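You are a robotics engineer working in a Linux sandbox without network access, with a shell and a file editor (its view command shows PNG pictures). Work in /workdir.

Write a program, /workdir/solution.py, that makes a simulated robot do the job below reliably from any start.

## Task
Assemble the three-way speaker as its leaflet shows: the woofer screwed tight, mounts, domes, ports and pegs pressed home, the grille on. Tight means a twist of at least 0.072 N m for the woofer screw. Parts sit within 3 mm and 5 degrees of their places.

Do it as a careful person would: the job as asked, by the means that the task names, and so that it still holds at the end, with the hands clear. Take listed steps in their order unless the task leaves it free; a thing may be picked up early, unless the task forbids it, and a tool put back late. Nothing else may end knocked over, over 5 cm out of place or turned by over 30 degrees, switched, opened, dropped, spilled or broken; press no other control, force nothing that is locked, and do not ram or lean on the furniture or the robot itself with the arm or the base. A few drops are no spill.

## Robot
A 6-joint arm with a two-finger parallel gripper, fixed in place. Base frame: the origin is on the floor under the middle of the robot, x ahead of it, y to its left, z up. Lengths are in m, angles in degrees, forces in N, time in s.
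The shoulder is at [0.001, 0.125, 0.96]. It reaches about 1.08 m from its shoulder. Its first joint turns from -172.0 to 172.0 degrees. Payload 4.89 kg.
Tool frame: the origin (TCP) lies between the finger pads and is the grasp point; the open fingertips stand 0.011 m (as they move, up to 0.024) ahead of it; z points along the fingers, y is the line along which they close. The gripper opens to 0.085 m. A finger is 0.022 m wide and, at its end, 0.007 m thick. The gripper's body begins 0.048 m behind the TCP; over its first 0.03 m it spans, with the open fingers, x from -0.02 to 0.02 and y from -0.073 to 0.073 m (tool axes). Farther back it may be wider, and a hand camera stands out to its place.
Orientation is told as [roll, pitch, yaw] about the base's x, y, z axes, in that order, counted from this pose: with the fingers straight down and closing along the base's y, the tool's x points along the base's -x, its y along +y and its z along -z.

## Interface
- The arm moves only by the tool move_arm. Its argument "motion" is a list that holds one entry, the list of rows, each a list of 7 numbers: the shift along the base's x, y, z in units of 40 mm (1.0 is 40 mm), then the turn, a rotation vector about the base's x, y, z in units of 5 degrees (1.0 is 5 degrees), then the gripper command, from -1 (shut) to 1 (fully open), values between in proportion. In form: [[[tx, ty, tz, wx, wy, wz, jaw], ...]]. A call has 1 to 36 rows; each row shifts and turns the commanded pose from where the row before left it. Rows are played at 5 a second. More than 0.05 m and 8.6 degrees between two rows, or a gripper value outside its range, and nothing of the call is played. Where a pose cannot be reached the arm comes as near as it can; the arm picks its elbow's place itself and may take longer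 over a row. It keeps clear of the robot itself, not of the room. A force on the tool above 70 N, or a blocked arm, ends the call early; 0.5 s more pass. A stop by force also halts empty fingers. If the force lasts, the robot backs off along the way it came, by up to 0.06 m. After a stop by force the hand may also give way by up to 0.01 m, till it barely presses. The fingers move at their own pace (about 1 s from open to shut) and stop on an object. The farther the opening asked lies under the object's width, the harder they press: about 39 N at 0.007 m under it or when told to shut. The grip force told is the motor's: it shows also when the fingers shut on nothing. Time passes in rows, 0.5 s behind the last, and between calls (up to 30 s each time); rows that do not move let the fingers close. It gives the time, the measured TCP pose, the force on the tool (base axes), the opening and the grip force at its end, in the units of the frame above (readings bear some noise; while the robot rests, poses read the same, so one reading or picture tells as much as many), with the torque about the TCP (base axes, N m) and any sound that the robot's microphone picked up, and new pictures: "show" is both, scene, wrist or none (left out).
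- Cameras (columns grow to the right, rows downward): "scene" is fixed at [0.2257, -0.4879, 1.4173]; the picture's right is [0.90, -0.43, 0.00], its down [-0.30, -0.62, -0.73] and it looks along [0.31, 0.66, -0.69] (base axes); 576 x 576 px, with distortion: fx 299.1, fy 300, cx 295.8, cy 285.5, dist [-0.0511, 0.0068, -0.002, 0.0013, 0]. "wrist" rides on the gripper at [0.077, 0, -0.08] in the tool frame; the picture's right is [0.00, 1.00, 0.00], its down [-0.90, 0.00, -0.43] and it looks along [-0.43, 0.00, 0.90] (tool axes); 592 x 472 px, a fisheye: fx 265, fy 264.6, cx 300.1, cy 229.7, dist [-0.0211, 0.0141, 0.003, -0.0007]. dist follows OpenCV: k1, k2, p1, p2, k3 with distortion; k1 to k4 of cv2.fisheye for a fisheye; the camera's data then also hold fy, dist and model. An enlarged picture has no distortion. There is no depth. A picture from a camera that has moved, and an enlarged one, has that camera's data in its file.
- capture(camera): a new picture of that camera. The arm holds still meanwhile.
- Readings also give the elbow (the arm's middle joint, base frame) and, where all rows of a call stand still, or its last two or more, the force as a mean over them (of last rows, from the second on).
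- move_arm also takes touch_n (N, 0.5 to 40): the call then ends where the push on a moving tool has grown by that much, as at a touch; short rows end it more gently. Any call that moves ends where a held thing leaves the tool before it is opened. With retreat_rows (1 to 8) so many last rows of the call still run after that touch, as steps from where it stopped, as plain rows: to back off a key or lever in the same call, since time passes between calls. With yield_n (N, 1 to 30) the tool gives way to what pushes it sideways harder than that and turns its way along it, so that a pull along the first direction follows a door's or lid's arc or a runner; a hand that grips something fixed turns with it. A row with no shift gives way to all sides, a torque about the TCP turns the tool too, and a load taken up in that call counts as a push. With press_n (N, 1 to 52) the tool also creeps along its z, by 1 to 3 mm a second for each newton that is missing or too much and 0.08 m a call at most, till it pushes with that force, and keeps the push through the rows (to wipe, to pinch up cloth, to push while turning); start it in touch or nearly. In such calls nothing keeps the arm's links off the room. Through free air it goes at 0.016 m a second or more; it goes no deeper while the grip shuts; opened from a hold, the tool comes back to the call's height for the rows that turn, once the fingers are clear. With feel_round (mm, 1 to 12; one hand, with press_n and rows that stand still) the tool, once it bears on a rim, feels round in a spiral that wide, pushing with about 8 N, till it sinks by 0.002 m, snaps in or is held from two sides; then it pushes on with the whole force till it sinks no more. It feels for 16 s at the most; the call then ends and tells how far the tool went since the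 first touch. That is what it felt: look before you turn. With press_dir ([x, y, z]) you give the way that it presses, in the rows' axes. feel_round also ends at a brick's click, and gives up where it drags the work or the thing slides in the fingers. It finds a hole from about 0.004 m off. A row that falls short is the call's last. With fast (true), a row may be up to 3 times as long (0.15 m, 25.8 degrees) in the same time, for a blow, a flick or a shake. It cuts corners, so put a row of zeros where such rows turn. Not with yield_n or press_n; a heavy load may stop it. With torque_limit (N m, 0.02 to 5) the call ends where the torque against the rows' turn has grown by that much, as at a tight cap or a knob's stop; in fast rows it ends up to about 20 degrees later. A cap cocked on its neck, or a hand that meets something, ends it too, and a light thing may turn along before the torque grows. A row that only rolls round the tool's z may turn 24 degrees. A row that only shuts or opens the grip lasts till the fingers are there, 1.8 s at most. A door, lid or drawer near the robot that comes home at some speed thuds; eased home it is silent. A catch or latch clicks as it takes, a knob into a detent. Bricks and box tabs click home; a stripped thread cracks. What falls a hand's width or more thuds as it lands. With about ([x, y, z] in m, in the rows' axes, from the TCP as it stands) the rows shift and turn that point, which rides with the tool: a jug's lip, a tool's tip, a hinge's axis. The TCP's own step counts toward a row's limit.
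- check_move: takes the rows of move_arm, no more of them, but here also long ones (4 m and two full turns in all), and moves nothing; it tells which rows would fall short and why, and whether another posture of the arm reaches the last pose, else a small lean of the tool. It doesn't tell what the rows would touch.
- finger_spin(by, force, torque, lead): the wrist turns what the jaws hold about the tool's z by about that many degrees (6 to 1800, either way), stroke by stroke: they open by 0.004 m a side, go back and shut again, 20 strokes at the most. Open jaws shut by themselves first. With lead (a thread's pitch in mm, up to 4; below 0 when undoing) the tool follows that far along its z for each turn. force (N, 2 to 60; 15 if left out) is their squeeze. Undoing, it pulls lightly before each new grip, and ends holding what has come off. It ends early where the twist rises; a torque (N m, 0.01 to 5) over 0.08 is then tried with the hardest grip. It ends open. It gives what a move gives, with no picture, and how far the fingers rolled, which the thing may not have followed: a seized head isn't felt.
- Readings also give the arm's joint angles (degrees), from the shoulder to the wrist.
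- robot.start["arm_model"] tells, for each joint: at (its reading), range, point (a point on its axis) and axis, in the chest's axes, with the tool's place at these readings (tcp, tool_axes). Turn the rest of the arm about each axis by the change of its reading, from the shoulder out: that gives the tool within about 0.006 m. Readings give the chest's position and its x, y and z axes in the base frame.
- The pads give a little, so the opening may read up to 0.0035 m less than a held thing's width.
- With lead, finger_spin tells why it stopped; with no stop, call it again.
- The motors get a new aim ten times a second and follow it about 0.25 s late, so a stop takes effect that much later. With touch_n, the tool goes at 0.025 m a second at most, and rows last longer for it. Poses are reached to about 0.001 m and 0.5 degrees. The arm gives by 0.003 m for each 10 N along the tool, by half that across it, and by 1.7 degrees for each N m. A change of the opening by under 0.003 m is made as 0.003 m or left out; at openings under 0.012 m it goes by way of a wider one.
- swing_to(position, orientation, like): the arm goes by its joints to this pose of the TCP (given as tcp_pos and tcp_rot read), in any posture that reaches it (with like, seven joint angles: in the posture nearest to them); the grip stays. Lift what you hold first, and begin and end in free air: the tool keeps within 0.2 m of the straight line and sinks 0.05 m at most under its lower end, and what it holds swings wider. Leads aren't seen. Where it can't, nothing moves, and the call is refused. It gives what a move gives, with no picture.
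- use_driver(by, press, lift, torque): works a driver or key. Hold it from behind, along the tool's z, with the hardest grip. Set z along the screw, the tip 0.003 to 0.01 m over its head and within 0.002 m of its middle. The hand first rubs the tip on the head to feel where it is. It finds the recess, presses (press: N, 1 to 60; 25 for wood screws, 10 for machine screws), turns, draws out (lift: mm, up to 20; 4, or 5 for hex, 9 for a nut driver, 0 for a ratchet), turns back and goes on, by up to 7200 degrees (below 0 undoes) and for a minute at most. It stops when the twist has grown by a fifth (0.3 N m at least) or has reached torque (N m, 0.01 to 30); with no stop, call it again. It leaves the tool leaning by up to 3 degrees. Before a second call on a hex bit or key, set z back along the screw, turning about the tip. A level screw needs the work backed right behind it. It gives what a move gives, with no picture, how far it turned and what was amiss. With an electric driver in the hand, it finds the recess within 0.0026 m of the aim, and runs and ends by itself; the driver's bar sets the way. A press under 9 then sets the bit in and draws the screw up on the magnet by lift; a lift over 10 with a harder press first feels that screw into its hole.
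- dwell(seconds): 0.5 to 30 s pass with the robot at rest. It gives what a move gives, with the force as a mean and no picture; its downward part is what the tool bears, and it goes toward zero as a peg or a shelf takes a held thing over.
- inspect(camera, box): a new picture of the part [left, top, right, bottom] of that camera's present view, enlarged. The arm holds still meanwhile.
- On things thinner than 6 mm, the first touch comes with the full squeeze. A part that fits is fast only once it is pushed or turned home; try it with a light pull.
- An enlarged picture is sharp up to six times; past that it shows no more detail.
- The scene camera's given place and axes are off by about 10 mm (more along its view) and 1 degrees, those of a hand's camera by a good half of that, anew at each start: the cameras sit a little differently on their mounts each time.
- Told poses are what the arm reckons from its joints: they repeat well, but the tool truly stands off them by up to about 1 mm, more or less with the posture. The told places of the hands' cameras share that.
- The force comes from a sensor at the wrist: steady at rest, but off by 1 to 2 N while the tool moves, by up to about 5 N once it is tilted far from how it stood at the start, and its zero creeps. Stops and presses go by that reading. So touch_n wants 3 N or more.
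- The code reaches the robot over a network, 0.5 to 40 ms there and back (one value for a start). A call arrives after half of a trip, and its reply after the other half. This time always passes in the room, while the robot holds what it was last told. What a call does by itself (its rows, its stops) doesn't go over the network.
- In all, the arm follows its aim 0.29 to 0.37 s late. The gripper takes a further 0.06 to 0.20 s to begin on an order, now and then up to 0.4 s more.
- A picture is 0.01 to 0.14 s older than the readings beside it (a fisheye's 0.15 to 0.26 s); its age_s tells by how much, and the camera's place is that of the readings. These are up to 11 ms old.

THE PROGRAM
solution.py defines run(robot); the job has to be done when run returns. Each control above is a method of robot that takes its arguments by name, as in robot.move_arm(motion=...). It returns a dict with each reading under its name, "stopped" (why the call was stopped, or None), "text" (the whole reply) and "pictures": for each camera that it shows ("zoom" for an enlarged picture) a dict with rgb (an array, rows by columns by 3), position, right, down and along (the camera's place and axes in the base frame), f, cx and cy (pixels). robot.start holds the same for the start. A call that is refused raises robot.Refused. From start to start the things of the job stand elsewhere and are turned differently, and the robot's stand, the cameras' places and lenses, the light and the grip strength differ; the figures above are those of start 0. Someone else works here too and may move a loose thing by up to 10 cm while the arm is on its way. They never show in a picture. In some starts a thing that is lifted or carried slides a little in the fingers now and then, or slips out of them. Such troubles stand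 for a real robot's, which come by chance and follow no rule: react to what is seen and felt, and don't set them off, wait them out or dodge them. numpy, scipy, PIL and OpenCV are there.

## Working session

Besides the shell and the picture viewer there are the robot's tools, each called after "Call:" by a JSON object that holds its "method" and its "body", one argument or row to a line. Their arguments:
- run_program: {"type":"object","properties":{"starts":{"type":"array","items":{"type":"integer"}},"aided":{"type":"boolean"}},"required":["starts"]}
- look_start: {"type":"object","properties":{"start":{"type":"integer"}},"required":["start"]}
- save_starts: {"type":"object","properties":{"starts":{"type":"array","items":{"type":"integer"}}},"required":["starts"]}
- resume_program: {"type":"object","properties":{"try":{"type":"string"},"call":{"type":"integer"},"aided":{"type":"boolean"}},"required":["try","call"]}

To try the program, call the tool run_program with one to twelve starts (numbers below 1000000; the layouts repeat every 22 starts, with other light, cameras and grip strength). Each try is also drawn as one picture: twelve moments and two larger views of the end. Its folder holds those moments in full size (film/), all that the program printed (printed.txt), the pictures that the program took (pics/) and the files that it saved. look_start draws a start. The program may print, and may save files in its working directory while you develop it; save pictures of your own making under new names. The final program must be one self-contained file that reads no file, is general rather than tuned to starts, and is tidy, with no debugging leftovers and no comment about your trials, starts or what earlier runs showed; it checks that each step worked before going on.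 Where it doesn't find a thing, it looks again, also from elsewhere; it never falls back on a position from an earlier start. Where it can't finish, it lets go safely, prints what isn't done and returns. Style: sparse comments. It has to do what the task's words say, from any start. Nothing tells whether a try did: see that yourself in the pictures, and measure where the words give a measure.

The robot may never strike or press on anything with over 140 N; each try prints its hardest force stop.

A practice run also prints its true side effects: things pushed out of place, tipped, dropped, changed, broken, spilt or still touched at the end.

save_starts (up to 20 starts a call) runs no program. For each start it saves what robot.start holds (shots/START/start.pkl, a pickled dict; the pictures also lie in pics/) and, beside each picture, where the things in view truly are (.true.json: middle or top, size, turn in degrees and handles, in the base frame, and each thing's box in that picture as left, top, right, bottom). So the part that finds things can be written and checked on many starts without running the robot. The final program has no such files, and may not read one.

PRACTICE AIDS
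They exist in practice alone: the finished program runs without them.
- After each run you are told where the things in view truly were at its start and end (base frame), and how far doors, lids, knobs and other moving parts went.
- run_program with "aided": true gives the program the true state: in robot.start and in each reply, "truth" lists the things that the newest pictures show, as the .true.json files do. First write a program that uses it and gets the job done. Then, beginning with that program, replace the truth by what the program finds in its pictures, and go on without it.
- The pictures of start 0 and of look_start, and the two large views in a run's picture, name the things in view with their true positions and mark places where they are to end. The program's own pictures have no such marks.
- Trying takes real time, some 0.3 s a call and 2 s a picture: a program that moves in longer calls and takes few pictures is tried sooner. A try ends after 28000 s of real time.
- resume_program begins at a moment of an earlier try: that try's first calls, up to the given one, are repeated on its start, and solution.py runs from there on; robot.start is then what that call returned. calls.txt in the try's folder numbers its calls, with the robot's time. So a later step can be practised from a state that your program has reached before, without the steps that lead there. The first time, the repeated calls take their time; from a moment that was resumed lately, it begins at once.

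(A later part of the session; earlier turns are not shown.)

```bash
cd /workdir; cat src/b_shapes.py src/c_vision.py
```

```text
# ---------------------------------------------------------------- shapes (drawn in mm, used in m)

CORNERS = [(1, 1), (-1, 1), (-1, -1), (1, -1)]


def circle(x, y, z, radius, count=None, span=(0, 2 * math.pi)):
    count = count or int(np.clip(radius * 2.2, 14, 56))
    angles = span[0] + (np.arange(count) + 0.5) / count * (span[1] - span[0])
    return (vec(x, y, z) + radius * heading(angles)) / 1000, heading(angles + math.pi / 2)


def stroke(a, b, count):
    shares = (np.arange(count)[:, None] + 0.5) / count
    return (a + shares * (b - a)) / 1000, np.tile(unit(b - a), (count, 1))


def rectangle(x, y, z, half_x, half_y, pitch=10, rounding=0):
    centres = [vec(x + sx * (half_x - rounding), y + sy * (half_y - rounding), z) for sx, sy in CORNERS]
    curves = []
    for k, (a, b) in enumerate(zip(centres, centres[1:] + centres[:1])):
        start, end = k * math.pi / 2, (k + 1) * math.pi / 2
        out = rounding * heading(end)
        curves.append(stroke(a + out, b + out, max(2, int(math.dist(a, b) / pitch))))
        if rounding:
            curves.append(circle(*a, rounding, 6, (start, end)))
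    return curves


def joined(curves):
    return tuple(np.vstack(part) for part in zip(*curves))


class Section:
    """The signed distance from a polygon with holes."""
    RIM = 4

    def __init__(self, outline, holes=(), cell=0.05):
        self.low, self.high, self.cell = outline.min(0) - self.RIM, outline.max(0) + self.RIM, cell
        solid = np.zeros(((self.high - self.low) / cell).astype(int)[::-1] + 2, np.uint8)
        for polygon, value in [(outline, 1)] + [(hole, 0) for hole in holes]:
            cv2.fillPoly(solid, [np.round((polygon - self.low) / cell).astype(np.int32)], value)
        outer, inner = (cv2.distanceTransform(mask, cv2.DIST_L2, 5) for mask in (1 - solid, solid))
        self.field = (outer - np.maximum(inner - 1, 0)) * np.float32(cell / 1000)

    def distance(self, spots):
        held = np.clip(spots * 1000, self.low, self.high)
        beyond = norm(spots - held / 1000)
        near = lookup(self.field, (held - self.low) / self.cell)
        return np.where(beyond > 1e-9, np.hypot(near, beyond) * 0.3 + (near + beyond) * 0.7, near)


class Shape:
    middle, radius, symmetry = np.zeros(3), 0.0, 0

    def distance(self, points):
        raise NotImplementedError

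    def unhidden(self, points, eye):
        rays = unit(eye - points)
        nearest = dot(self.middle - points, rays)
        first = np.maximum(nearest - self.radius, 0)
        steps = first[:, None] + np.maximum(nearest + self.radius - first, 0)[:, None] * np.linspace(0, 1, 40) ** 1.5
        return self.distance(points[:, None] + steps[..., None] * rays[:, None]).min(1) > -0.00015

    @cached_property
    def skin(self):
        """Points spread over the surface."""
        pitch = min(self.radius / 7, 0.007)
        span = np.arange(-self.radius, self.radius, pitch)
        points = self.middle + np.stack(np.meshgrid(span, span, span), -1).reshape(-1, 3)
        points = points[np.abs(self.distance(points) - 0.1 * pitch) < 0.6 * pitch]
        for _ in range(3):
            slope = np.stack([self.distance(points + e) - self.distance(points - e) for e in np.eye(3) * 3e-4], -1)
            points = points - unit(slope) * self.distance(points)[:, None]
        return points[np.abs(self.distance(points)) < 3e-4]


class Lathe(Shape):
    """A turned part, z up as it is fitted. The profile runs (radius, height) up the outside, down the inside."""

    def __init__(self, *profile):
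        self.profile = np.array(profile, float)
        self.width, self.height = self.profile.max(0) * (0.002, 0.001)
        self.middle, self.radius = UP * self.height / 2, math.hypot(self.width, self.height) / 2
        self.section = Section(np.where(self.profile[:, :1] > 0, self.profile, self.profile - (9, 0)))

    def distance(self, points):
        return self.section.distance(np.stack([norm(points[..., :2]), points[..., 2]], -1))

    def outline(self, eye):
        curves, pitch = [], self.radius * 1000 / 22
        out, bearing = norm(eye[:2]) * 1000 + 1e-6, azimuth(eye)
        for before, here, after in zip(np.roll(self.profile, 1, 0), self.profile, np.roll(self.profile, -1, 0)):
            if here[0] == 0:
                continue
            entry, leave = unit(here - before), unit(after - here)
            if entry[0] * leave[1] - entry[1] * leave[0] > 0.6:
                curves.append(circle(0, 0, here[1], here[0], int(np.clip(5 * here[0] / pitch, 14, 72))))
            if leave[1] > 0.1:
                cosine = (here[0] + leave[0] / leave[1] * (eye[2] * 1000 - here[1])) / out
                for side in (1, -1) if abs(cosine) < 1 else ():
                    way = heading(bearing + side * math.acos(cosine))
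                    count = int(math.dist(here, after) / pitch) + 1
                    curves.append(stroke(way * here[0] + UP * here[1], way * after[0] + UP * after[1], count))
        points, tangents = joined(curves)
        keep = self.unhidden(points, eye)
        return points[keep], tangents[keep]

    def lying(self):
        """The pose in which it lies on its side, its top toward +x."""
        solid = np.vstack([self.profile, self.profile * (-1, 1)]) / 1000
        rises = np.arange(-30, 30, 0.2) * DEGREE
        drops = ((self.middle[2] - solid[:, 1]) * np.sin(rises)[:, None] + solid[:, 0] * np.cos(rises)[:, None]).max(1)
        rotation = turn(vec(0, math.pi / 2 - rises[drops.argmin()], 0))
        return pose(rotation, UP * drops.min() - rotation @ self.middle)


class Board(Shape):
    """A plate with round holes and slots, its origin in the middle of its underside."""

    def __init__(self, size, holes=(), slots=(), rounding=0, symmetry=2):
        length, width, height = size
        self.width, self.height, self.symmetry = width / 1000, height / 1000, symmetry
        self.middle, self.radius, self.half = UP * self.height / 2, norm(vec(*size)) / 2000, vec(length, width) / 2000

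        def drawn(pitch, count):
            return ([joined(rectangle(0, 0, height, length / 2, width / 2, pitch, rounding))]
                    + [circle(x, y, height, radius, count) for x, y, radius in holes]
                    + [joined(rectangle(x, y, height, *half, pitch)) for x, y, *half in slots])

        self.curves = joined(drawn(length / 28, None))
        polygons = [points[:, :2] * 1000 for points, _ in drawn(0.4, 90)]
        self.section = Section(cv2.convexHull(polygons[0].astype(np.float32))[:, 0], polygons[1:], 0.2)

    def distance(self, points):
        across, along = self.section.distance(points[..., :2]), np.abs(points[..., 2] - self.middle[2]) - self.middle[2]
        return np.hypot(np.maximum(across, 0), np.maximum(along, 0)) + np.minimum(np.maximum(across, along), 0)

    def outline(self, eye):
        points, tangents = self.curves
        if self.height > 0.03:
            return points, tangents
        seen = self.unhidden(level(points), eye)
        return np.vstack([points, level(points)[seen]]), np.vstack([tangents, tangents[seen]])


class Woofer(Shape):
    middle, radius, width, height, symmetry = UP * 0.035, 0.065, 0.093, 0.066, 4
    SEAT, FACE = 0.0435, 0.0475
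    HOLES = np.array([(0.037 * sx, 0.037 * sy, 0.0475) for sx, sy in CORNERS])

    def __init__(self):
        self.body = Lathe((0, 0), (30, 0), (30, 20), (37, 43.5), (30, 43.5), (10, 38), (10, 57), (8.7, 61.5), (5, 65),
                          (0, 66))
        self.frame = Board((94, 94, 4), [(37 * sx, 37 * sy, 2.75) for sx, sy in CORNERS] + [(0, 0, 30.2)], rounding=11)

    def distance(self, points):
        return np.minimum(self.frame.distance(points - UP * self.SEAT), self.body.distance(points))

    def outline(self, eye):
        points, tangents = self.frame.outline(eye - UP * self.SEAT)
        keep = self.unhidden(points + UP * self.SEAT, eye) & ((points[:, 2] > 0) | (norm(points) > 0.04))
        return points[keep] + UP * self.SEAT, tangents[keep]


class Group(Shape):
    """Shapes that move as one, each with its pose in the frame of the first."""

    def __init__(self, members):
        self.members, self.middle, self.radius = members, members[0][0].middle, members[0][0].radius

    def outline(self, eye):
        outlines = [(shape.outline(apply(inverse(T), eye)), T) for shape, T in self.members]
        return joined((apply(T, points), tangents @ T[:3, :3].T) for (points, tangents), T in outlines)


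# ---------------------------------------------------------------- pictures and outline fitting

def told_camera(picture):
    return pose(axes(vec(*picture["along"]), vec(*picture["right"])), picture["position"])


def chroma(rgb):
    red, green, blue = cv2.split(np.log(cv2.GaussianBlur(rgb.astype(np.float32), (0, 0), 0.8) + 8))
    return green - red, green - blue


def mat_tint(pictures):
    """The chroma that the green mat has in one camera's pictures."""
    a, b = (np.concatenate([c.ravel() for c in part]) for part in zip(*(chroma(p["rgb"]) for p in pictures)))
    green = (a + b > 0.24) & (a > 0.09) & (b > 0.04)
    return (float(np.median(a[green])), float(np.median(b[green]))) if green.mean() > 0.01 else (0.19, 0.16)


@dataclass
class Lens:
    """How the hand camera differs from what is told of it."""
    tint: tuple
    correction: np.ndarray = field(default_factory=pose)
    gain: float = 1.0


class View:
    """A picture, the pose of its camera, and the part of it that is not hidden."""

    def __init__(self, picture, lens):
        self.rgb, self.lens = np.asarray(picture["rgb"]), lens
        self.told = told_camera(picture)
        self.focal = vec(picture["f"], picture.get("fy", picture["f"]))
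        self.centre = vec(picture["cx"], picture["cy"]) - 0.5
        self.fisheye = picture["dist"] if picture.get("model") == "fisheye" else None
        self.clear = np.pad(np.ones(np.array(self.rgb.shape[:2]) - 6, np.uint8), 3)
        if self.fisheye is not None:
            rows, columns = np.indices(self.clear.shape)
            self.clear[np.hypot(columns - self.centre[0], rows - self.centre[1]) > 1.06 * self.focal[0]] = 0
        self.slopes, self.colours = {}, {}

    @property
    def camera(self):
        return self.told @ self.lens.correction

    @property
    def eye(self):
        return self.camera[:3, 3]

    def project(self, points, lens=None):
        lens = lens or self.lens
        local = apply(inverse(self.told @ lens.correction), points)
        xy = local[..., :2] / np.maximum(local[..., 2:], 1e-4)
        if self.fisheye is not None:
            radius = np.maximum(norm(xy), 1e-9)
            theta = np.arctan(radius)
            xy = xy * (theta / radius * np.polyval([*self.fisheye[::-1], 1], theta ** 2))[..., None]
        return np.clip(xy * self.focal * lens.gain + self.centre, -5000, 5000)

    def sees(self, points):
        return lookup(self.clear, self.project(points)) > 0

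    def pixel_size(self, point):
        local = apply(inverse(self.camera), point)
        return (max(local[2], 1e-3) if self.fisheye is None else norm(local)) / self.focal[0]

    def cover(self, image, points, value):
        cv2.fillConvexPoly(image, cv2.convexHull(np.round(self.project(points)).astype(np.int32)), value)

    def colour(self, material):
        """How much each pixel looks like this material, from 0 to 255."""
        if (material, self.lens.tint) not in self.colours:
            a, b = (channel - offset for channel, offset in zip(chroma(self.rgb), self.lens.tint))
            mat = ramp(np.hypot(a, b), 0.1, 0.06)
            grey = ramp(a, -0.04, -0.11) * ramp(a, -0.33, -0.27) * ramp(b, 0.05, -0.02)
            daylight = (self.rgb[..., 1] * mat).sum() / mat.sum() if mat.mean() > 0.02 else 125
            shares = {"mat": mat, "grey": grey, "black": grey * ramp(self.rgb[..., 1] / daylight, 1.0, 0.8),
                      "steel": np.maximum(grey, 0.5 * (1 - mat)), "brass": ramp(b, 0.25, 0.6),
                      "walnut": ramp(a, -0.3, -0.44) * ramp(b, 0.3, 0.2),
                      "wood": ramp(a, -0.2, -0.28) * ramp(b, 0.03, 0.1)}
            self.colours[material, self.lens.tint] = (255 * shares[material]).astype(np.uint8)
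        return self.colours[material, self.lens.tint]

    def shows(self, material, points):
        return lookup(self.colour(material) * self.clear, self.project(points)) / np.float32(255)

    def slope(self, blur):
        """Derivatives along the columns and rows of brightness and two colour differences."""
        if blur not in self.slopes:
            rgb = cv2.GaussianBlur(self.rgb.astype(np.float32), (0, 0), blur)
            light = rgb.mean(2)
            scale = 260 / (light + 40)
            tones = np.dstack([130 * np.log(light + 40), (rgb[..., 0] - rgb[..., 1]) * scale,
                               (rgb[..., 2] - rgb[..., 1]) * scale * 0.6])
            self.slopes[blur] = [(cv2.Scharr(tones, -1, *order, scale=blur) / 2).astype(np.int16)
                                 for order in ((1, 0), (0, 1))]
        return self.slopes[blur]


class Edges:
    """The picture's edges along the normals of a model's outline."""

    def __init__(self, view, shape, T, reach, occluders=()):
        points, tangents = shape.outline(apply(inverse(T), view.eye))
        points, tangents = apply(T, points), tangents @ T[:3, :3].T
        keep = view.sees(points)
        for other in occluders:
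            keep[keep] = other.unhidden(points[keep], view.eye)
        self.view, self.points = view, points[keep]
        self.uv = view.project(self.points)
        self.normals = unit(view.project(self.points + 1e-4 * tangents[keep]) - self.uv)[:, ::-1] * vec(1, -1)
        self.step = 0.5 if reach < 12 else 1.0
        half = int(reach / self.step) + 2
        self.offsets = np.arange(-half, half + 1) * self.step
        spots = self.uv[:, None] + self.offsets[:, None] * self.normals[:, None]
        dx, dy = (lookup(d, spots) / 16 for d in view.slope(0.8 if reach < 12 else 1.2))
        nx, ny = self.normals[:, 0, None, None], self.normals[:, 1, None, None]
        self.strength = norm(dx * nx + dy * ny)
        peak = self.strength >= ndimage.maximum_filter1d(self.strength, 5, axis=1)
        peak[:, [0, -1]] = False
        clean = np.maximum(self.strength - norm(dy * nx - dx * ny) - 1, 0) * peak * lookup(view.clear, spots)
        within = int(max(1.5, 0.0008 / view.pixel_size(T[:3, 3])) / self.step)
        shadow = ndimage.minimum_filter1d(lookup(view.colour("mat"), spots), 2 * within + 1, axis=1) / 255
        self.weight = clean / (clean + 4) * (1 - 0.85 * shadow)

    def rates(self, twists, pivot):
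        """Pixels along the normals for a unit of each twist."""
        moves = twists[:, None, :3] + np.cross(twists[:, None, 3:], self.points - pivot)
        return dot(self.view.project(self.points + 1e-3 * moves) - self.uv, self.normals).T * 1e3

    def agreement(self, shifts, width):
        table = ndimage.gaussian_filter1d(self.weight, width / self.step, axis=1, mode="constant")
        table = np.minimum(table * 2.5 * width / self.step,
                           ndimage.maximum_filter1d(self.weight, int(4 * width / self.step) | 1, axis=1))
        table[:, [0, -1]] = 0
        index = np.clip((shifts - self.offsets[0]) / self.step + 0.5, 0, len(self.offsets) - 1).astype(int)
        return np.take_along_axis(table, index, 1).sum(0)

    def nearest(self, width):
        """For each outline point, the offset of the likeliest edge and its weight."""
        score = self.weight * np.exp(-0.5 * (self.offsets / width) ** 2)
        best, rows = score[:, 1:-1].argmax(1) + 1, np.arange(len(score))
        a, b, c = (self.strength[rows, best + k] for k in (-1, 0, 1))
        fraction = np.clip(0.5 * (a - c) / np.minimum(a - 2 * b + c, -1e-6), -0.5, 0.5)
        return self.offsets[best] + fraction * self.step, self.weight[rows, best]


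def freedoms(slides=(), turns=()):
    """Twists, each scaled to its expected size: slides in metres, turns in radians."""
    return np.array([np.r_[s, 0, 0, 0] for s in slides] + [np.r_[0, 0, 0, t] for t in turns], float)


def on_plane(slide, spin, rise, turns=()):
    return freedoms(np.diag([slide, slide, rise]), [UP * spin, *turns])


def twisted(T, twist, pivot):
    return shifted(swivelled(T, turn(twist[3:]), pivot), twist[:3])


def fit(shape, T, views, twists, occluders=(), pivot=None):
    """The pose near T at which the shape's outline lies on the pictures' edges, and the share that does."""
    pivot = apply(T, shape.middle) if pivot is None else pivot
    extent = norm(norm(twists[:, :3]) + shape.radius * norm(twists[:, 3:]))
    pixel = min((view.pixel_size(pivot) for view in views), default=1.0)
    random = np.random.default_rng(0)
    state = np.zeros(len(twists))

    def survey(reach):
        now = twisted(T, state @ twists, pivot)
        found = [Edges(view, shape, now, reach, occluders) for view in views]
        found = [edges for edges in found if len(edges.points)]
        return found, [edges.rates(twists, pivot + state @ twists[:, :3]) for edges in found]

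    spread = 1.0
    while spread * extent / pixel > 1.2:
        found, rates = survey(min(2.5 * spread * extent / pixel + 2, 150))
        if not found:
            return T, 0.0
        guesses, scatter = np.zeros((1, len(twists))), spread
        for _ in range(3):
            guesses = np.repeat(guesses, 1200 // len(guesses), 0)
            guesses = guesses + scatter * random.normal(size=guesses.shape)
            width = max(0.16 * scatter * extent / pixel, 0.8)
            score = sum(edges.agreement(rate @ guesses.T, width) for edges, rate in zip(found, rates))
            score = score - 0.004 * score.max() * ((state + guesses) ** 2).sum(1)
            guesses, scatter = guesses[np.argsort(-score)[:20]], scatter * 0.4
        state += guesses[0]
        spread *= 0.2
    for width in (2.0, 1.5, 1.2, 1.0):
        found, rates = survey(4)
        if not found:
            return T, 0.0
        offsets, weights = (np.concatenate(x) for x in zip(*(edges.nearest(width) for edges in found)))
        rate, change = np.vstack(rates), np.zeros(len(twists))
        for _ in range(4):
            trust = weights / (1 + ((offsets - rate @ change) / (0.6 * width)) ** 2)
            change = np.linalg.solve(rate.T @ (rate * trust[:, None]) + 4 * np.eye(len(twists)),
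                                     rate.T @ (trust * offsets) - 4 * state)
        state += change
    hits = (weights > 0.2) & (np.abs(offsets - rate @ change) < max(1.2, 0.00025 / pixel))
    return twisted(T, state @ twists, pivot), hits.sum() / max(len(hits), 40)


def calibrate(views, shape, T, doubt, height=None):
    """Corrects the views' lens from a level shape that they show from several sides; gives the shape's pose."""
    matches, lens = [], views[0].lens
    for view in views:
        if view.sees(apply(T, shape.curves[0])).mean() > 0.35:
            seen, quality = fit(shape, T, [view], freedoms(np.eye(3) * doubt, np.eye(3) * 0.012))
            if quality > 0.55:
                edges = Edges(view, shape, seen, 4)
                offsets, weights = edges.nearest(1.0)
                matches.append((view, apply(inverse(seen), edges.points), edges.uv + offsets[:, None] * edges.normals,
                                edges.normals * (weights * (np.abs(offsets) < 1.5))[:, None]))
    if len(matches) < 6:
        raise Trouble("the cabinet was not seen from enough sides")

    def unpack(x):
        return Lens(lens.tint, pose(turn(x[3:6]), x[:3]), 1 + x[6]), twisted(T, np.r_[x[7:10], 0, 0, x[10]], T[:3, 3])

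    def errors(x):
        guess, place = unpack(x)
        return np.concatenate([dot(view.project(apply(place, points), guess) - uv, normals)
                               for view, points, uv, normals in matches]
                              + [x[3:7] * 100, [] if height is None else np.full(400, (place[2, 3] - height) * 1000)])

    rough = least_squares(errors, np.zeros(11), x_scale=0.001).x
    best, T = unpack(least_squares(errors, rough, x_scale=0.001, loss="soft_l1", f_scale=0.3).x)
    lens.correction, lens.gain = best.correction, best.gain
    return T
```

```bash
cd /workdir; cat dbg.py lib.py t33.py t36.py t44.py sub.py resume.py show.py
```

```text
import pickle,time,math
import numpy as np, cv2
np.set_printoptions(precision=2,suppress=True,linewidth=200)
class Debug:
    "Development log; the build leaves every line that calls it out of the final program."
    def __init__(s): s.g=None; s.job=None; s.n=0; s.t0=time.time(); s.log=None; s.calls=0; s.quiet=True; s.pics=[]; s.later=0
    def __call__(s,*a):
        if s.quiet: return
        t=s.job.arm.reply['time'] if s.job else 0
        s.log.write(f'{t:6.1f} {time.time()-s.t0:5.0f} '+' '.join(f'{x:.4g}' if isinstance(x,float) else str(x) for x in a)+'\n'); s.log.flush()
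    def detail(s,*a): s('   cand',*[(np.round(x*1000) if isinstance(x,np.ndarray) else float(x) if not isinstance(x,str) else x) for x in a])
    def begin(s,job):
        s.job=job; s.quiet=False; s.log=open('log.txt','w'); s.g=job.survey.__globals__
        if 'arm_model' in job.arm.robot.start: pickle.dump(job.arm.robot.start,open('start.pkl','wb'))
    def keep(s,picture,arm): pass
    def move(s,arm,chain,guards):
        if s.quiet: return
        r=arm.reply
        with open('moves.pkl','ab') as f: pickle.dump(dict(t=r['time'],chain=chain,T=arm.T,stop=r['stopped'],guards=guards,F=r['ft_force'],M=r['moment'],q=r['joint angles'],w=r['grip_width']),f)
        if r['stopped'] or r.get('heard') or any('reach' in k for k in r): s('   move',guards,'|',(r['stopped'] or '').split(';')[0].replace('the force on the tool changed by as much as was asked','touch'),'|',r.get('heard') or '',*[k for k in r if 'reach' in k],'F',r['ft_force'],'err',(arm.T-chain[-1])[:3,3]*1000)
    def fit(s,what,thing,T,q,views,*more,shape=None):
        if s.quiet: return
        g=s.g; s.n+=1; sh=shape or thing.kind.shape
        s(f'   #{s.n}',what,thing.kind.name,'q',round(float(q),2),'d',(g['apply'](T,sh.middle)-thing.centre)*1000,'rot',np.degrees(g['rotvec_of'](T[:3,:3]@thing.T[:3,:3].T)),*more)
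        ims=[]
        for v in views:
            im=v.rgb[...,::-1].copy(); im[v.clear==0]//=2
            P,_=sh.outline(g['apply'](g['inverse'](T),v.eye))
            for u in v.project(g['apply'](T,P)): cv2.circle(im,(int(u[0]*8),int(u[1]*8)),8,(255,0,255),-1,cv2.LINE_AA,3)
            ims.append(cv2.resize(im,None,fx=592/im.shape[0],fy=592/im.shape[0]))
        im=np.hstack(ims); cv2.putText(im,f'{s.n} {what} {thing.kind.name} {q:.2f}',(4,22),0,.7,(0,0,255),2); cv2.imwrite(f'f{s.n:03d}.jpg',im)
        pickle.dump(dict(what=what,kind=thing.kind.name,T0=thing.T,T=T,q=q,tool=s.job.arm.T,width=s.job.arm.width,lens=(views[0].lens.tint,views[0].lens.correction,views[0].lens.gain),
            things=[(t.kind.name,t.T,t.seat is not None) for t in s.job.bench.things if t is not thing],
            views=[(cv2.imencode('.png',v.rgb)[1],v.told,v.focal,v.centre,v.fisheye,np.packbits(v.clear)) for v in views]),open(f'f{s.n:03d}.pkl','wb')) if what!='register' or q<.7 else None
    def plan(s,plan):
        g=s.g; (grasp,c,start),total,end=plan; lean=lambda T:round(math.degrees(g['angle_between']((T@grasp.G)[:3,2],-g['UP'])))
        R=grasp.G[:3,:3]; spot=R.T@(np.array([0,0,0.])-grasp.G[:3,3])
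        return f"cost {c:.2f}/{total:.2f} grasp {grasp.cost:.2f} w {grasp.width*1000:.0f}/{grasp.opening*1000:.0f} lean {lean(start)}>{lean(end)} r {np.hypot(start[0,3]-.06,start[1,3]):.2f}>{np.hypot(end[0,3]-.06,end[1,3]):.2f} z {end[2,3]*1000:.1f}"
    def checkpoint(s,job,steps):
        b=job.bench
        pickle.dump(dict(things=[(t.kind.name,t.T,t.seat) for t in b.things],frame=b.frame,depth=b.depth,top=b.top,bits=np.packbits(b.filled),shape=b.filled.shape,
            lens=(job.arm.lens.tint,job.arm.lens.correction,job.arm.lens.gain),biases=job.arm.biases,opening=job.arm.opening,left=len(steps)+s.later,time=job.arm.reply['time']),open(f'state{len(steps)+s.later:02d}.pkl','wb'))
        s('checkpoint',len(steps)+s.later)
DEBUG=Debug()
import glob,pickle,time,sys
from dbg import DEBUG
for _f in sorted(glob.glob('/workdir/src/[a-w]_*.py')): exec(compile(open(_f).read(),_f,'exec'))
np.set_printoptions(precision=4,suppress=True,linewidth=200)
NAMES={'cabinet':'three-way cabinet','woofer':'square woofer','grille':'slatted grille','midrange dome':'dome midrange','tweeter dome':'dome tweeter','port':'bass port','peg':'grille peg','screw':'woofer screw'}
def L(s,n): return pickle.load(open(f'/workdir/data/{s}/{n}.pkl','rb'))
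def draw(view,things,scale=1):
    im=cv2.resize(view.rgb[...,::-1].copy(),None,fx=scale,fy=scale,interpolation=cv2.INTER_CUBIC)
    for t in things:
        P,_=t.kind.shape.outline(apply(inverse(t.T),view.eye))
        for u in (view.project(apply(t.T,P))+.5)*scale-.5: cv2.circle(im,(int(u[0]*8),int(u[1]*8)),6,(255,0,255),-1,cv2.LINE_AA,3)
    return im
def tile(ims,cols,size=None,out='/workdir/v/a.png'):
    if size: ims=[cv2.resize(i,None,fx=size/max(i.shape[:2]),fy=size/max(i.shape[:2]),interpolation=cv2.INTER_AREA) for i in ims]
    H=max(i.shape[0] for i in ims);W=max(i.shape[1] for i in ims)
    ims=[cv2.copyMakeBorder(i,0,H-i.shape[0],0,W-i.shape[1],0) for i in ims]
    while len(ims)%cols: ims.append(np.zeros_like(ims[0]))
    cv2.imwrite(out,np.vstack([np.hstack(ims[i:i+cols]) for i in range(0,len(ims),cols)]))
def load_views(s):
    recs=L(s,'recs'); E,g,C=L(s,'cal2'); lens=Lens(mat_tint([p for p in recs if p['tag']=='calwide']),E,g)
    V={}
    for p in recs[2:]:
        v=View(p,lens); hide_hand(v,.085); V.setdefault(p['tag'],[]).append(v)
    return V,C
KINDS={k.name:k for k in PARTS+BLOCKS+[CABINET]}
def load_bench(s):
    things,frame,depth,bits,shape=L(s,'bench'); kin=Kinematics(L(s,'start'))
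    b=Bench.__new__(Bench); b.things=[Thing(KINDS[n],T) for n,T in things]; b.cabinet=b.things[0]; b.base=kin.base; b.top=b.cabinet.T[2,3]
    b.frame,b.depth=frame,depth; b.origin=vec(-b.SPAN,-.06,0); b.filled=np.unpackbits(bits)[:np.prod(shape)].reshape(shape).astype(bool)
    back=b.origin[1]+np.arange(shape[1])*b.CELL>depth
    b.filled&=ndimage.binary_dilation(ndimage.binary_opening(b.filled[...,1:3].all(-1),np.ones((2,2))))[...,None]|back[None,:,None]; b.measure_clutter()
    return b,kin
def load_fit(run,n,scale=1):
    d=pickle.load(open(f'{run}/f{n:03d}.pkl','rb')); lens=Lens(*d['lens']); views=[]
    for png,told,focal,centre,fisheye,clear in d['views']:
        rgb=cv2.imdecode(png,1); clear=np.unpackbits(clear)[:rgb.shape[0]*rgb.shape[1]].reshape(rgb.shape[:2])
        if scale!=1: rgb=cv2.resize(rgb,None,fx=scale,fy=scale,interpolation=cv2.INTER_AREA); clear=cv2.resize(clear,rgb.shape[1::-1],interpolation=cv2.INTER_NEAREST)
        v=View.__new__(View); v.rgb,v.lens,v.told,v.focal,v.centre,v.fisheye,v.clear,v.slopes,v.colours=rgb,lens,told,focal*scale,(centre+.5)*scale-.5,fisheye,clear,{},{}
        views.append(v)
    b=Bench.__new__(Bench); b.things=[Thing(KINDS[k],T,np.zeros(3) if s else None) for k,T,s in d['things']]; b.cabinet=b.things[0]; b.top=b.cabinet.T[2,3]
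    t=Thing(KINDS[d['kind']],d['T0']); b.things.append(t)
    return d,b,t,views
def load_moves(run):
    out=[]
    with open(f'{run}/moves.pkl','rb') as f:
        while True:
            try: out.append(pickle.load(f))
            except EOFError: return out
import lib
from lib import *
DEBUG.g=vars(lib)
verbose='-v' in sys.argv
for s in [int(a) for a in sys.argv[1:] if a!='-v']:
    b,kin=load_bench(s); P=Planner(kin,b); t0=time.time(); out=[]; rows=0
    for t in b.things:
        if t.kind in PARTS:
            if not b.perched(t): t.T[2,3]=b.top+min(t.kind.rests,key=lambda r:abs(r[2,2]-t.T[2,2]))[2,3]
            else: t.T[2,3]+=max(b.top-t.skin[:,2].min(),0)
    here=pose(FINGERS_DOWN,b.cabinet.centre-.15*unit(level(b.cabinet.centre))+UP*.25)
    def go(B,opening,thing=None,G=None):
        global here,rows
        load=None if thing is None else apply(inverse(G),thing.kind.shape.skin[::len(thing.kind.shape.skin)//300+1])
        args=(here,B,opening,[thing] if thing else (),load,G[2,:3] if thing and thing.kind.shape.symmetry else None)
        try: rows+=len(P.route(*args))
        except Trouble:
            out.append(f'NOROUTE {kind.name} {"carry" if thing else "empty"} {kin.solve(here)[0]/DEGREE//1} {kin.solve(B)[0]/DEGREE//1} ends {P.gaps(np.array([here,B]),kin.solve(np.array([here,B]))[0],*args[2:5],cap=.035)}')
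        here=B
    for kind in PARTS:
        seated=[]
        for seat in np.array(kind.seats)/1000:
            for rep in range(3):
                opts=[]
                for t in b.loose(kind):
                    plan=P.direct(t,seat,here)
                    opts.append(((plan[1] if plan else 20 if P.picks(t,here) else 40)-200*(t.centre[2]-b.top),t))
                if rep==0: _,t0_=min(opts,key=lambda e:e[0])
                t=t0_
                plan,direct=P.course(t,seat,here,0.6 if rep==0 else 9)
                if not plan: out.append(f'FAIL {kind.name} picks {len(P.picks(t,here,True))} at {t.centre.round(3)}'); t.T=b.cabinet.T@pose(position=seat); break
                if verbose or (plan[1]>4.8 if direct else plan[0][1]>2.5): out.append(f'{kind.name} {"" if direct else "RELAY"} '+DEBUG.plan(plan))
                (g,_,start),_,end=plan; t.T=start
                go(shifted(start@g.G,HOVER*way_out(start@g.G)),g.opening)
                go(shifted(end@g.G,UP*((b.cabinet.T[2,3]+seat[2]+kind.travel-end[2,3]+.018) if direct else .03)),g.width,t,g.G)
                t.T=end
                if direct: break
            t.seat=seat; t.T=b.cabinet.T@pose(position=seat+UP*(.0045 if kind is SCREW else 0)); seated.append(t)
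            here=shifted(here,UP*.02)
            if kind.straddle:
                try:
                    T=P.bearing(t.T@pose(position=UP*kind.straddle[0])@symmetries(kind.shape),kind.straddle[1],here,[t]); go(shifted(T,UP*.025),kind.straddle[1])
                    lean=angle_between(T[:3,2],-UP)/DEGREE
                    if lean>25: out.append(f'press {kind.name} lean {lean:.0f}')
                except Trouble: out.append(f'FAIL press {kind.name}')
        if kind is SCREW:
            w=[]
            for t in seated:
                try:
                    T,sweep=P.stroke(t,apply(b.cabinet.T,t.seat+UP*.016),.016); go(shifted(T,UP*.025),.016); w.append(f'{angle_between(T[:3,2],-UP)/DEGREE:.0f}/{sweep/DEGREE:.0f}')
                except Trouble: w.append('FAIL')
            if any(x[0]!='0' for x in w): out.append('strokes '+' '.join(w))
    print(f'== {s}: rows {rows} cpu {time.time()-t0:.0f}',*out,sep='\n   ',flush=True)
import lib
from lib import *
for c in sys.argv[1:]:
    s,x,y=c.split(','); s=int(s); x=float(x); y=float(y)
    b,kin=load_bench(s); P=Planner(kin,b)
    for t in b.things:
        if t.kind in PARTS:
            if not b.perched(t): t.T[2,3]=b.top+min(t.kind.rests,key=lambda r:abs(r[2,2]-t.T[2,2]))[2,3]
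            else: t.T[2,3]+=max(b.top-t.skin[:,2].min(),0)
    t=min(b.things,key=lambda t:norm(t.centre[:2]-(x,y)))
    b.things=[o for o in b.things if o.kind not in PARTS[:PARTS.index(t.kind)]]
    print('==',s,t.kind.name,t.centre,'axis',t.T[:3,2],'top',b.top,[(o.kind.name,round(o.distance(t.skin).min()*1000,1)) for o in b.neighbours(t,.05)],'clutter',b.clearance(t.skin[None],0.,b.things,cap=.2))
    opts=grasps(t.kind,True); T=pose(axes(t.T[:3,2],-UP),t.T[:3,3]); poses=T@symmetries(t.kind.shape)
    res=[]
    for op in {(g.width,g.opening) for g in opts}:
        gs=[g for g in opts if (g.width,g.opening)==op]
        tools=(poses@np.array([g.G for g in gs])[:,None]).reshape(-1,4,4); gi=np.repeat(np.arange(len(gs)),24)
        j,ok=kin.solve(tools); ok&=kin.solve(shifted(tools,HOVER*way_out(tools)))[1]&(angle_between(tools[:,:3,2],-UP)<STEEPEST)
        ok[ok]=lowest_point(tools[ok],op[0])>b.top-.0003+.0013*(t.kind is not SCREW)
        if not ok.any(): print(op,'none'); continue
        tools,j,gi=tools[ok],j[ok],gi[ok]
        ar=np.concatenate([np.minimum(P.gaps(tools[i:i+1000],j[i:i+1000],op[0],[t])[0],P.gaps(tools[i:i+1000],j[i:i+1000],op[1],[t])[0]) for i in range(0,len(tools),1000)])
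        k=ar.argmax(); pts,rad=hand_balls(op[1]); pts=np.vstack([apply(tools[k],pts),kin.balls(j[k])]); rad=np.r_[rad,kin.BALL_RADII]
        per=b.clearance(pts[:,None],rad[:,None],[t]); w=per.argmin()
        who=min([(o.distance(pts[w:w+1])[0]-rad[w],o.kind.name) for o in b.things if o is not t])
        print('  ',op,len(tools),'best gap',round(ar[k]*1000,1),'lean',round(angle_between(tools[k,:3,2],-UP)/DEGREE),'cost',gs[gi[k]].cost,'ball',apply(inverse(tools[k]),pts[w])*1000//1,rad[w],who[1] if who[0]<per[w]+1e-5 else 'clutter', 'h',round((pts[w,2]-b.top)*1000))
from lib import *
ims=[]
for a in sys.argv[1:]:
    s,x,y=a.split(','); s=int(s); b,kin=load_bench(s); V,C=load_views(s)
    t=min(b.things,key=lambda t:norm(t.centre[:2]-vec(float(x),float(y))))
    views=[v for k in V for v in V[k] if v.fisheye is None and v.sees(t.centre[None])[0]]
    views.sort(key=lambda v:v.pixel_size(t.centre))
    for v in views[:2]:
        im=draw(v,[t],3); u=(v.project(t.centre)*3).astype(int); r=int(0.075/v.pixel_size(t.centre)*3)
        im=cv2.copyMakeBorder(im,r,r,r,r,0)[u[1]:u[1]+2*r,u[0]:u[0]+2*r]; ims.append(cv2.resize(im,(450,450)))
    # height map
    g=grid(np.arange(-.075,.075,.001)+t.centre[0],np.arange(-.075,.075,.001)+t.centre[1],b.top+np.arange(.002,.1,.004))
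    occ=b.clearance(g.reshape(-1,1,3),0.0).reshape(g.shape[:3])<0.0003
    h=(occ*np.arange(1,occ.shape[2]+1)).max(-1)
    im=cv2.applyColorMap((h*10).astype(np.uint8),cv2.COLORMAP_TURBO)[::-1,::-1]; ims.append(cv2.resize(im,(450,450),interpolation=cv2.INTER_NEAREST))
tile(ims,3)
def sub(f,a,b,n=1):
    f='/workdir/src/'+f if '/' not in f else f
    t=open(f).read(); assert t.count(a)>=1,(f,a); open(f,'w').write(t.replace(a,b) if n==0 else t.replace(a,b,n))
def between(f,a,b,new):
    f='/workdir/src/'+f if '/' not in f else f
    t=open(f).read(); i=t.index(a); j=t.index(b,i+1) if b else len(t); open(f,'w').write(t[:i]+new+t[j:])
"resume.py RUN NN [steps to do]: builds solution.py so that it goes on from that checkpoint; prints the call number."
import sys,pickle,os,subprocess,re
run,nn=sys.argv[1],int(sys.argv[2]); todo=sys.argv[3] if len(sys.argv)>3 else ':'
exp='/workdir/'+sys.argv[4] if len(sys.argv)>4 else '/none'
d=f'/workdir/runs/{run}'; S=run.split('start')[1]
st=f'{d}/start.pkl' if os.path.exists(f'{d}/start.pkl') else f'/workdir/shots/{S}/start.pkl'
state=pickle.load(open(f'{d}/state{nn:02d}.pkl','rb'))
open('/tmp/shim.py','w').write(f'''

def run(robot):
    import pickle,os
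    class Proxy:
        start=pickle.load(open({st!r},'rb'))
        def __getattr__(s,k): return getattr(robot,k)
    job=Job(Proxy()); steps=job.steps(); arm=job.arm
    s=pickle.load(open('{d}/state{nn:02d}.pkl','rb'))
    arm.lens.tint,arm.lens.correction,arm.lens.gain=s['lens']; arm.biases=s['biases']; arm.opening=s['opening']
    arm.read(robot.dwell(seconds=0.5)); arm.aim=arm.T
    kinds={{k.name:k for k in [CABINET,*BLOCKS,*PARTS]}}
    b=object.__new__(Bench); b.things=[]
    for name,T,seat in s['things']:
        if seat is not None: seat=min((x[3] for x in steps if x[2].name==name),key=lambda x:norm(x-seat))
        b.things.append(Thing(kinds[name],T,seat))
    b.cabinet=b.things[0]; b.base=arm.kinematics.base; b.top=s['top']; b.frame=s['frame']; b.depth=s['depth']; b.refuted=[]
    b.origin=vec(-b.SPAN,-0.06,0)
    b.voxels=grid(*(np.arange(lo,hi,b.CELL) for lo,hi in zip(b.origin,(b.SPAN,b.depth+0.03,b.TALLEST+0.06))))
    b.filled=np.unpackbits(s['bits'])[:np.prod(s['shape'])].reshape(s['shape']).astype(bool); b.measure_clutter()
    job.bench=b; job.planner=Planner(arm.kinematics,b)
    DEBUG.begin(job)
    if os.path.exists({exp!r}): exec(open({exp!r}).read(),dict(globals(),job=job,arm=arm,bench=b,robot=robot)); return
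    job.work(steps[-s['left']:], slice(*[int(x) if x else None for x in {todo!r}.split(':')]))
''')
subprocess.run(['python3','build.py','/tmp/shim.py'])
t=open('solution.py').read()
t=t.replace("def work(self, steps):","def work(self, steps, part=slice(None)):\n        later=steps[part.stop:] if part.stop else []; steps=steps[part]; DEBUG.later=len(later)")
open('solution.py','w').write(t)
print([l.strip() for l in open(f'{d}/calls.txt') if re.match(r'\d+ [\d.]+ s',l) and abs(float(l.split()[1])-state['time'])<0.11], state['time'])
import sys,glob,cv2,numpy as np
d=sorted(glob.glob(f'/workdir/runs/*_start{sys.argv[1]}'))[-1] if not sys.argv[1].startswith('r') else sys.argv[1]
ims=[cv2.imread(f'{d}/f{int(n):03d}.jpg') for n in sys.argv[2:]]
H=int(450 if len(ims)>2 else 592); ims=[cv2.resize(i,None,fx=H/i.shape[0],fy=H/i.shape[0],interpolation=cv2.INTER_AREA)[:H] for i in ims]
rows=[[]]
for i in ims:
    if sum(x.shape[1] for x in rows[-1])+i.shape[1]>1900: rows.append([])
    rows[-1].append(i)
rows=[np.hstack(r) for r in rows]; W=max(r.shape[1] for r in rows)
cv2.imwrite('/workdir/v/a.png',np.vstack([cv2.copyMakeBorder(r,0,0,0,W-r.shape[1],0) for r in rows]))
```

```bash
cd /workdir; export OMP_NUM_THREADS=1 OPENBLAS_NUM_THREADS=1; python3 t44.py 1,0.978,0.187 14,0.607,0.396 & python3 t36.py 1,0.978,0.187 14,0.607,0.396; wait
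```

```text
== 1 screw [0.9777 0.1872 0.7237] axis [0.1882 0.9727 0.1357] top 0.7200317461605116 [('midrange dome', np.float64(31.1))] clutter [0.0172]
(0.0048, 0.0098) none
   (0.009, 0.014) 97 best gap -26.0 lean 68 cost 2.8 ball [  0.  22. -69.] 0.023 clutter h 47
   (0.0206, 0.0316) 252 best gap -2.6 lean 30 cost 1.85 ball [ 7. 19. 14.] 0.0036 clutter h 17
   (0.009, 0.02) 97 best gap -26.0 lean 68 cost 2.1 ball [  0.  22. -69.] 0.023 clutter h 47
   (0.0206, 0.0256) 252 best gap -1.5 lean 30 cost 2.9000000000000004 ball [ -8. -27.  14.] 0.0 clutter h 16
(0.0048, 0.0158) none
== 14 peg [0.6067 0.3963 0.7263] axis [0.8778 0.4791 0.    ] top 0.7193529392911081 [('cabinet', np.float64(-0.0)), ('grille', np.float64(26.7)), ('peg', np.float64(55.0))] clutter [0.1562]
   (0.051, 0.062) 3760 best gap -6.5 lean 8 cost 2.2 ball [ 11. -39. -28.] 0.009 cabinet h 53
   (0.0138, 0.0248) 691 best gap -12.0 lean 45 cost 1.15 ball [ -7. -25.  18.] 0.0 cabinet h 19
   (0.0058, 0.0168) 97 best gap -20.3 lean 45 cost 1.15 ball [  0. -23. -68.] 0.023 cabinet h 75
   (0.0078, 0.0128) 81 best gap -9.5 lean 8 cost 2.5 ball [ -1. -31. -30.] 0.014 cabinet h 57
   (0.0078, 0.0188) 110 best gap -5.1 lean 45 cost 1.15 ball [ -7. -22.  18.] 0.0 cabinet h 19
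   (0.051, 0.056) 3760 best gap -5.9 lean 8 cost 2.9000000000000004 ball [ 11. -36. -27.] 0.009 cabinet h 51
   (0.0138, 0.0188) 691 best gap -12.3 lean 38 cost 2.1500000000000004 ball [ -6. -24. -18.] 0.008 cabinet h 47
   (0.0058, 0.0108) 49 best gap -21.6 lean 21 cost 2.1500000000000004 ball [ -1. -30. -30.] 0.014 cabinet h 65
```

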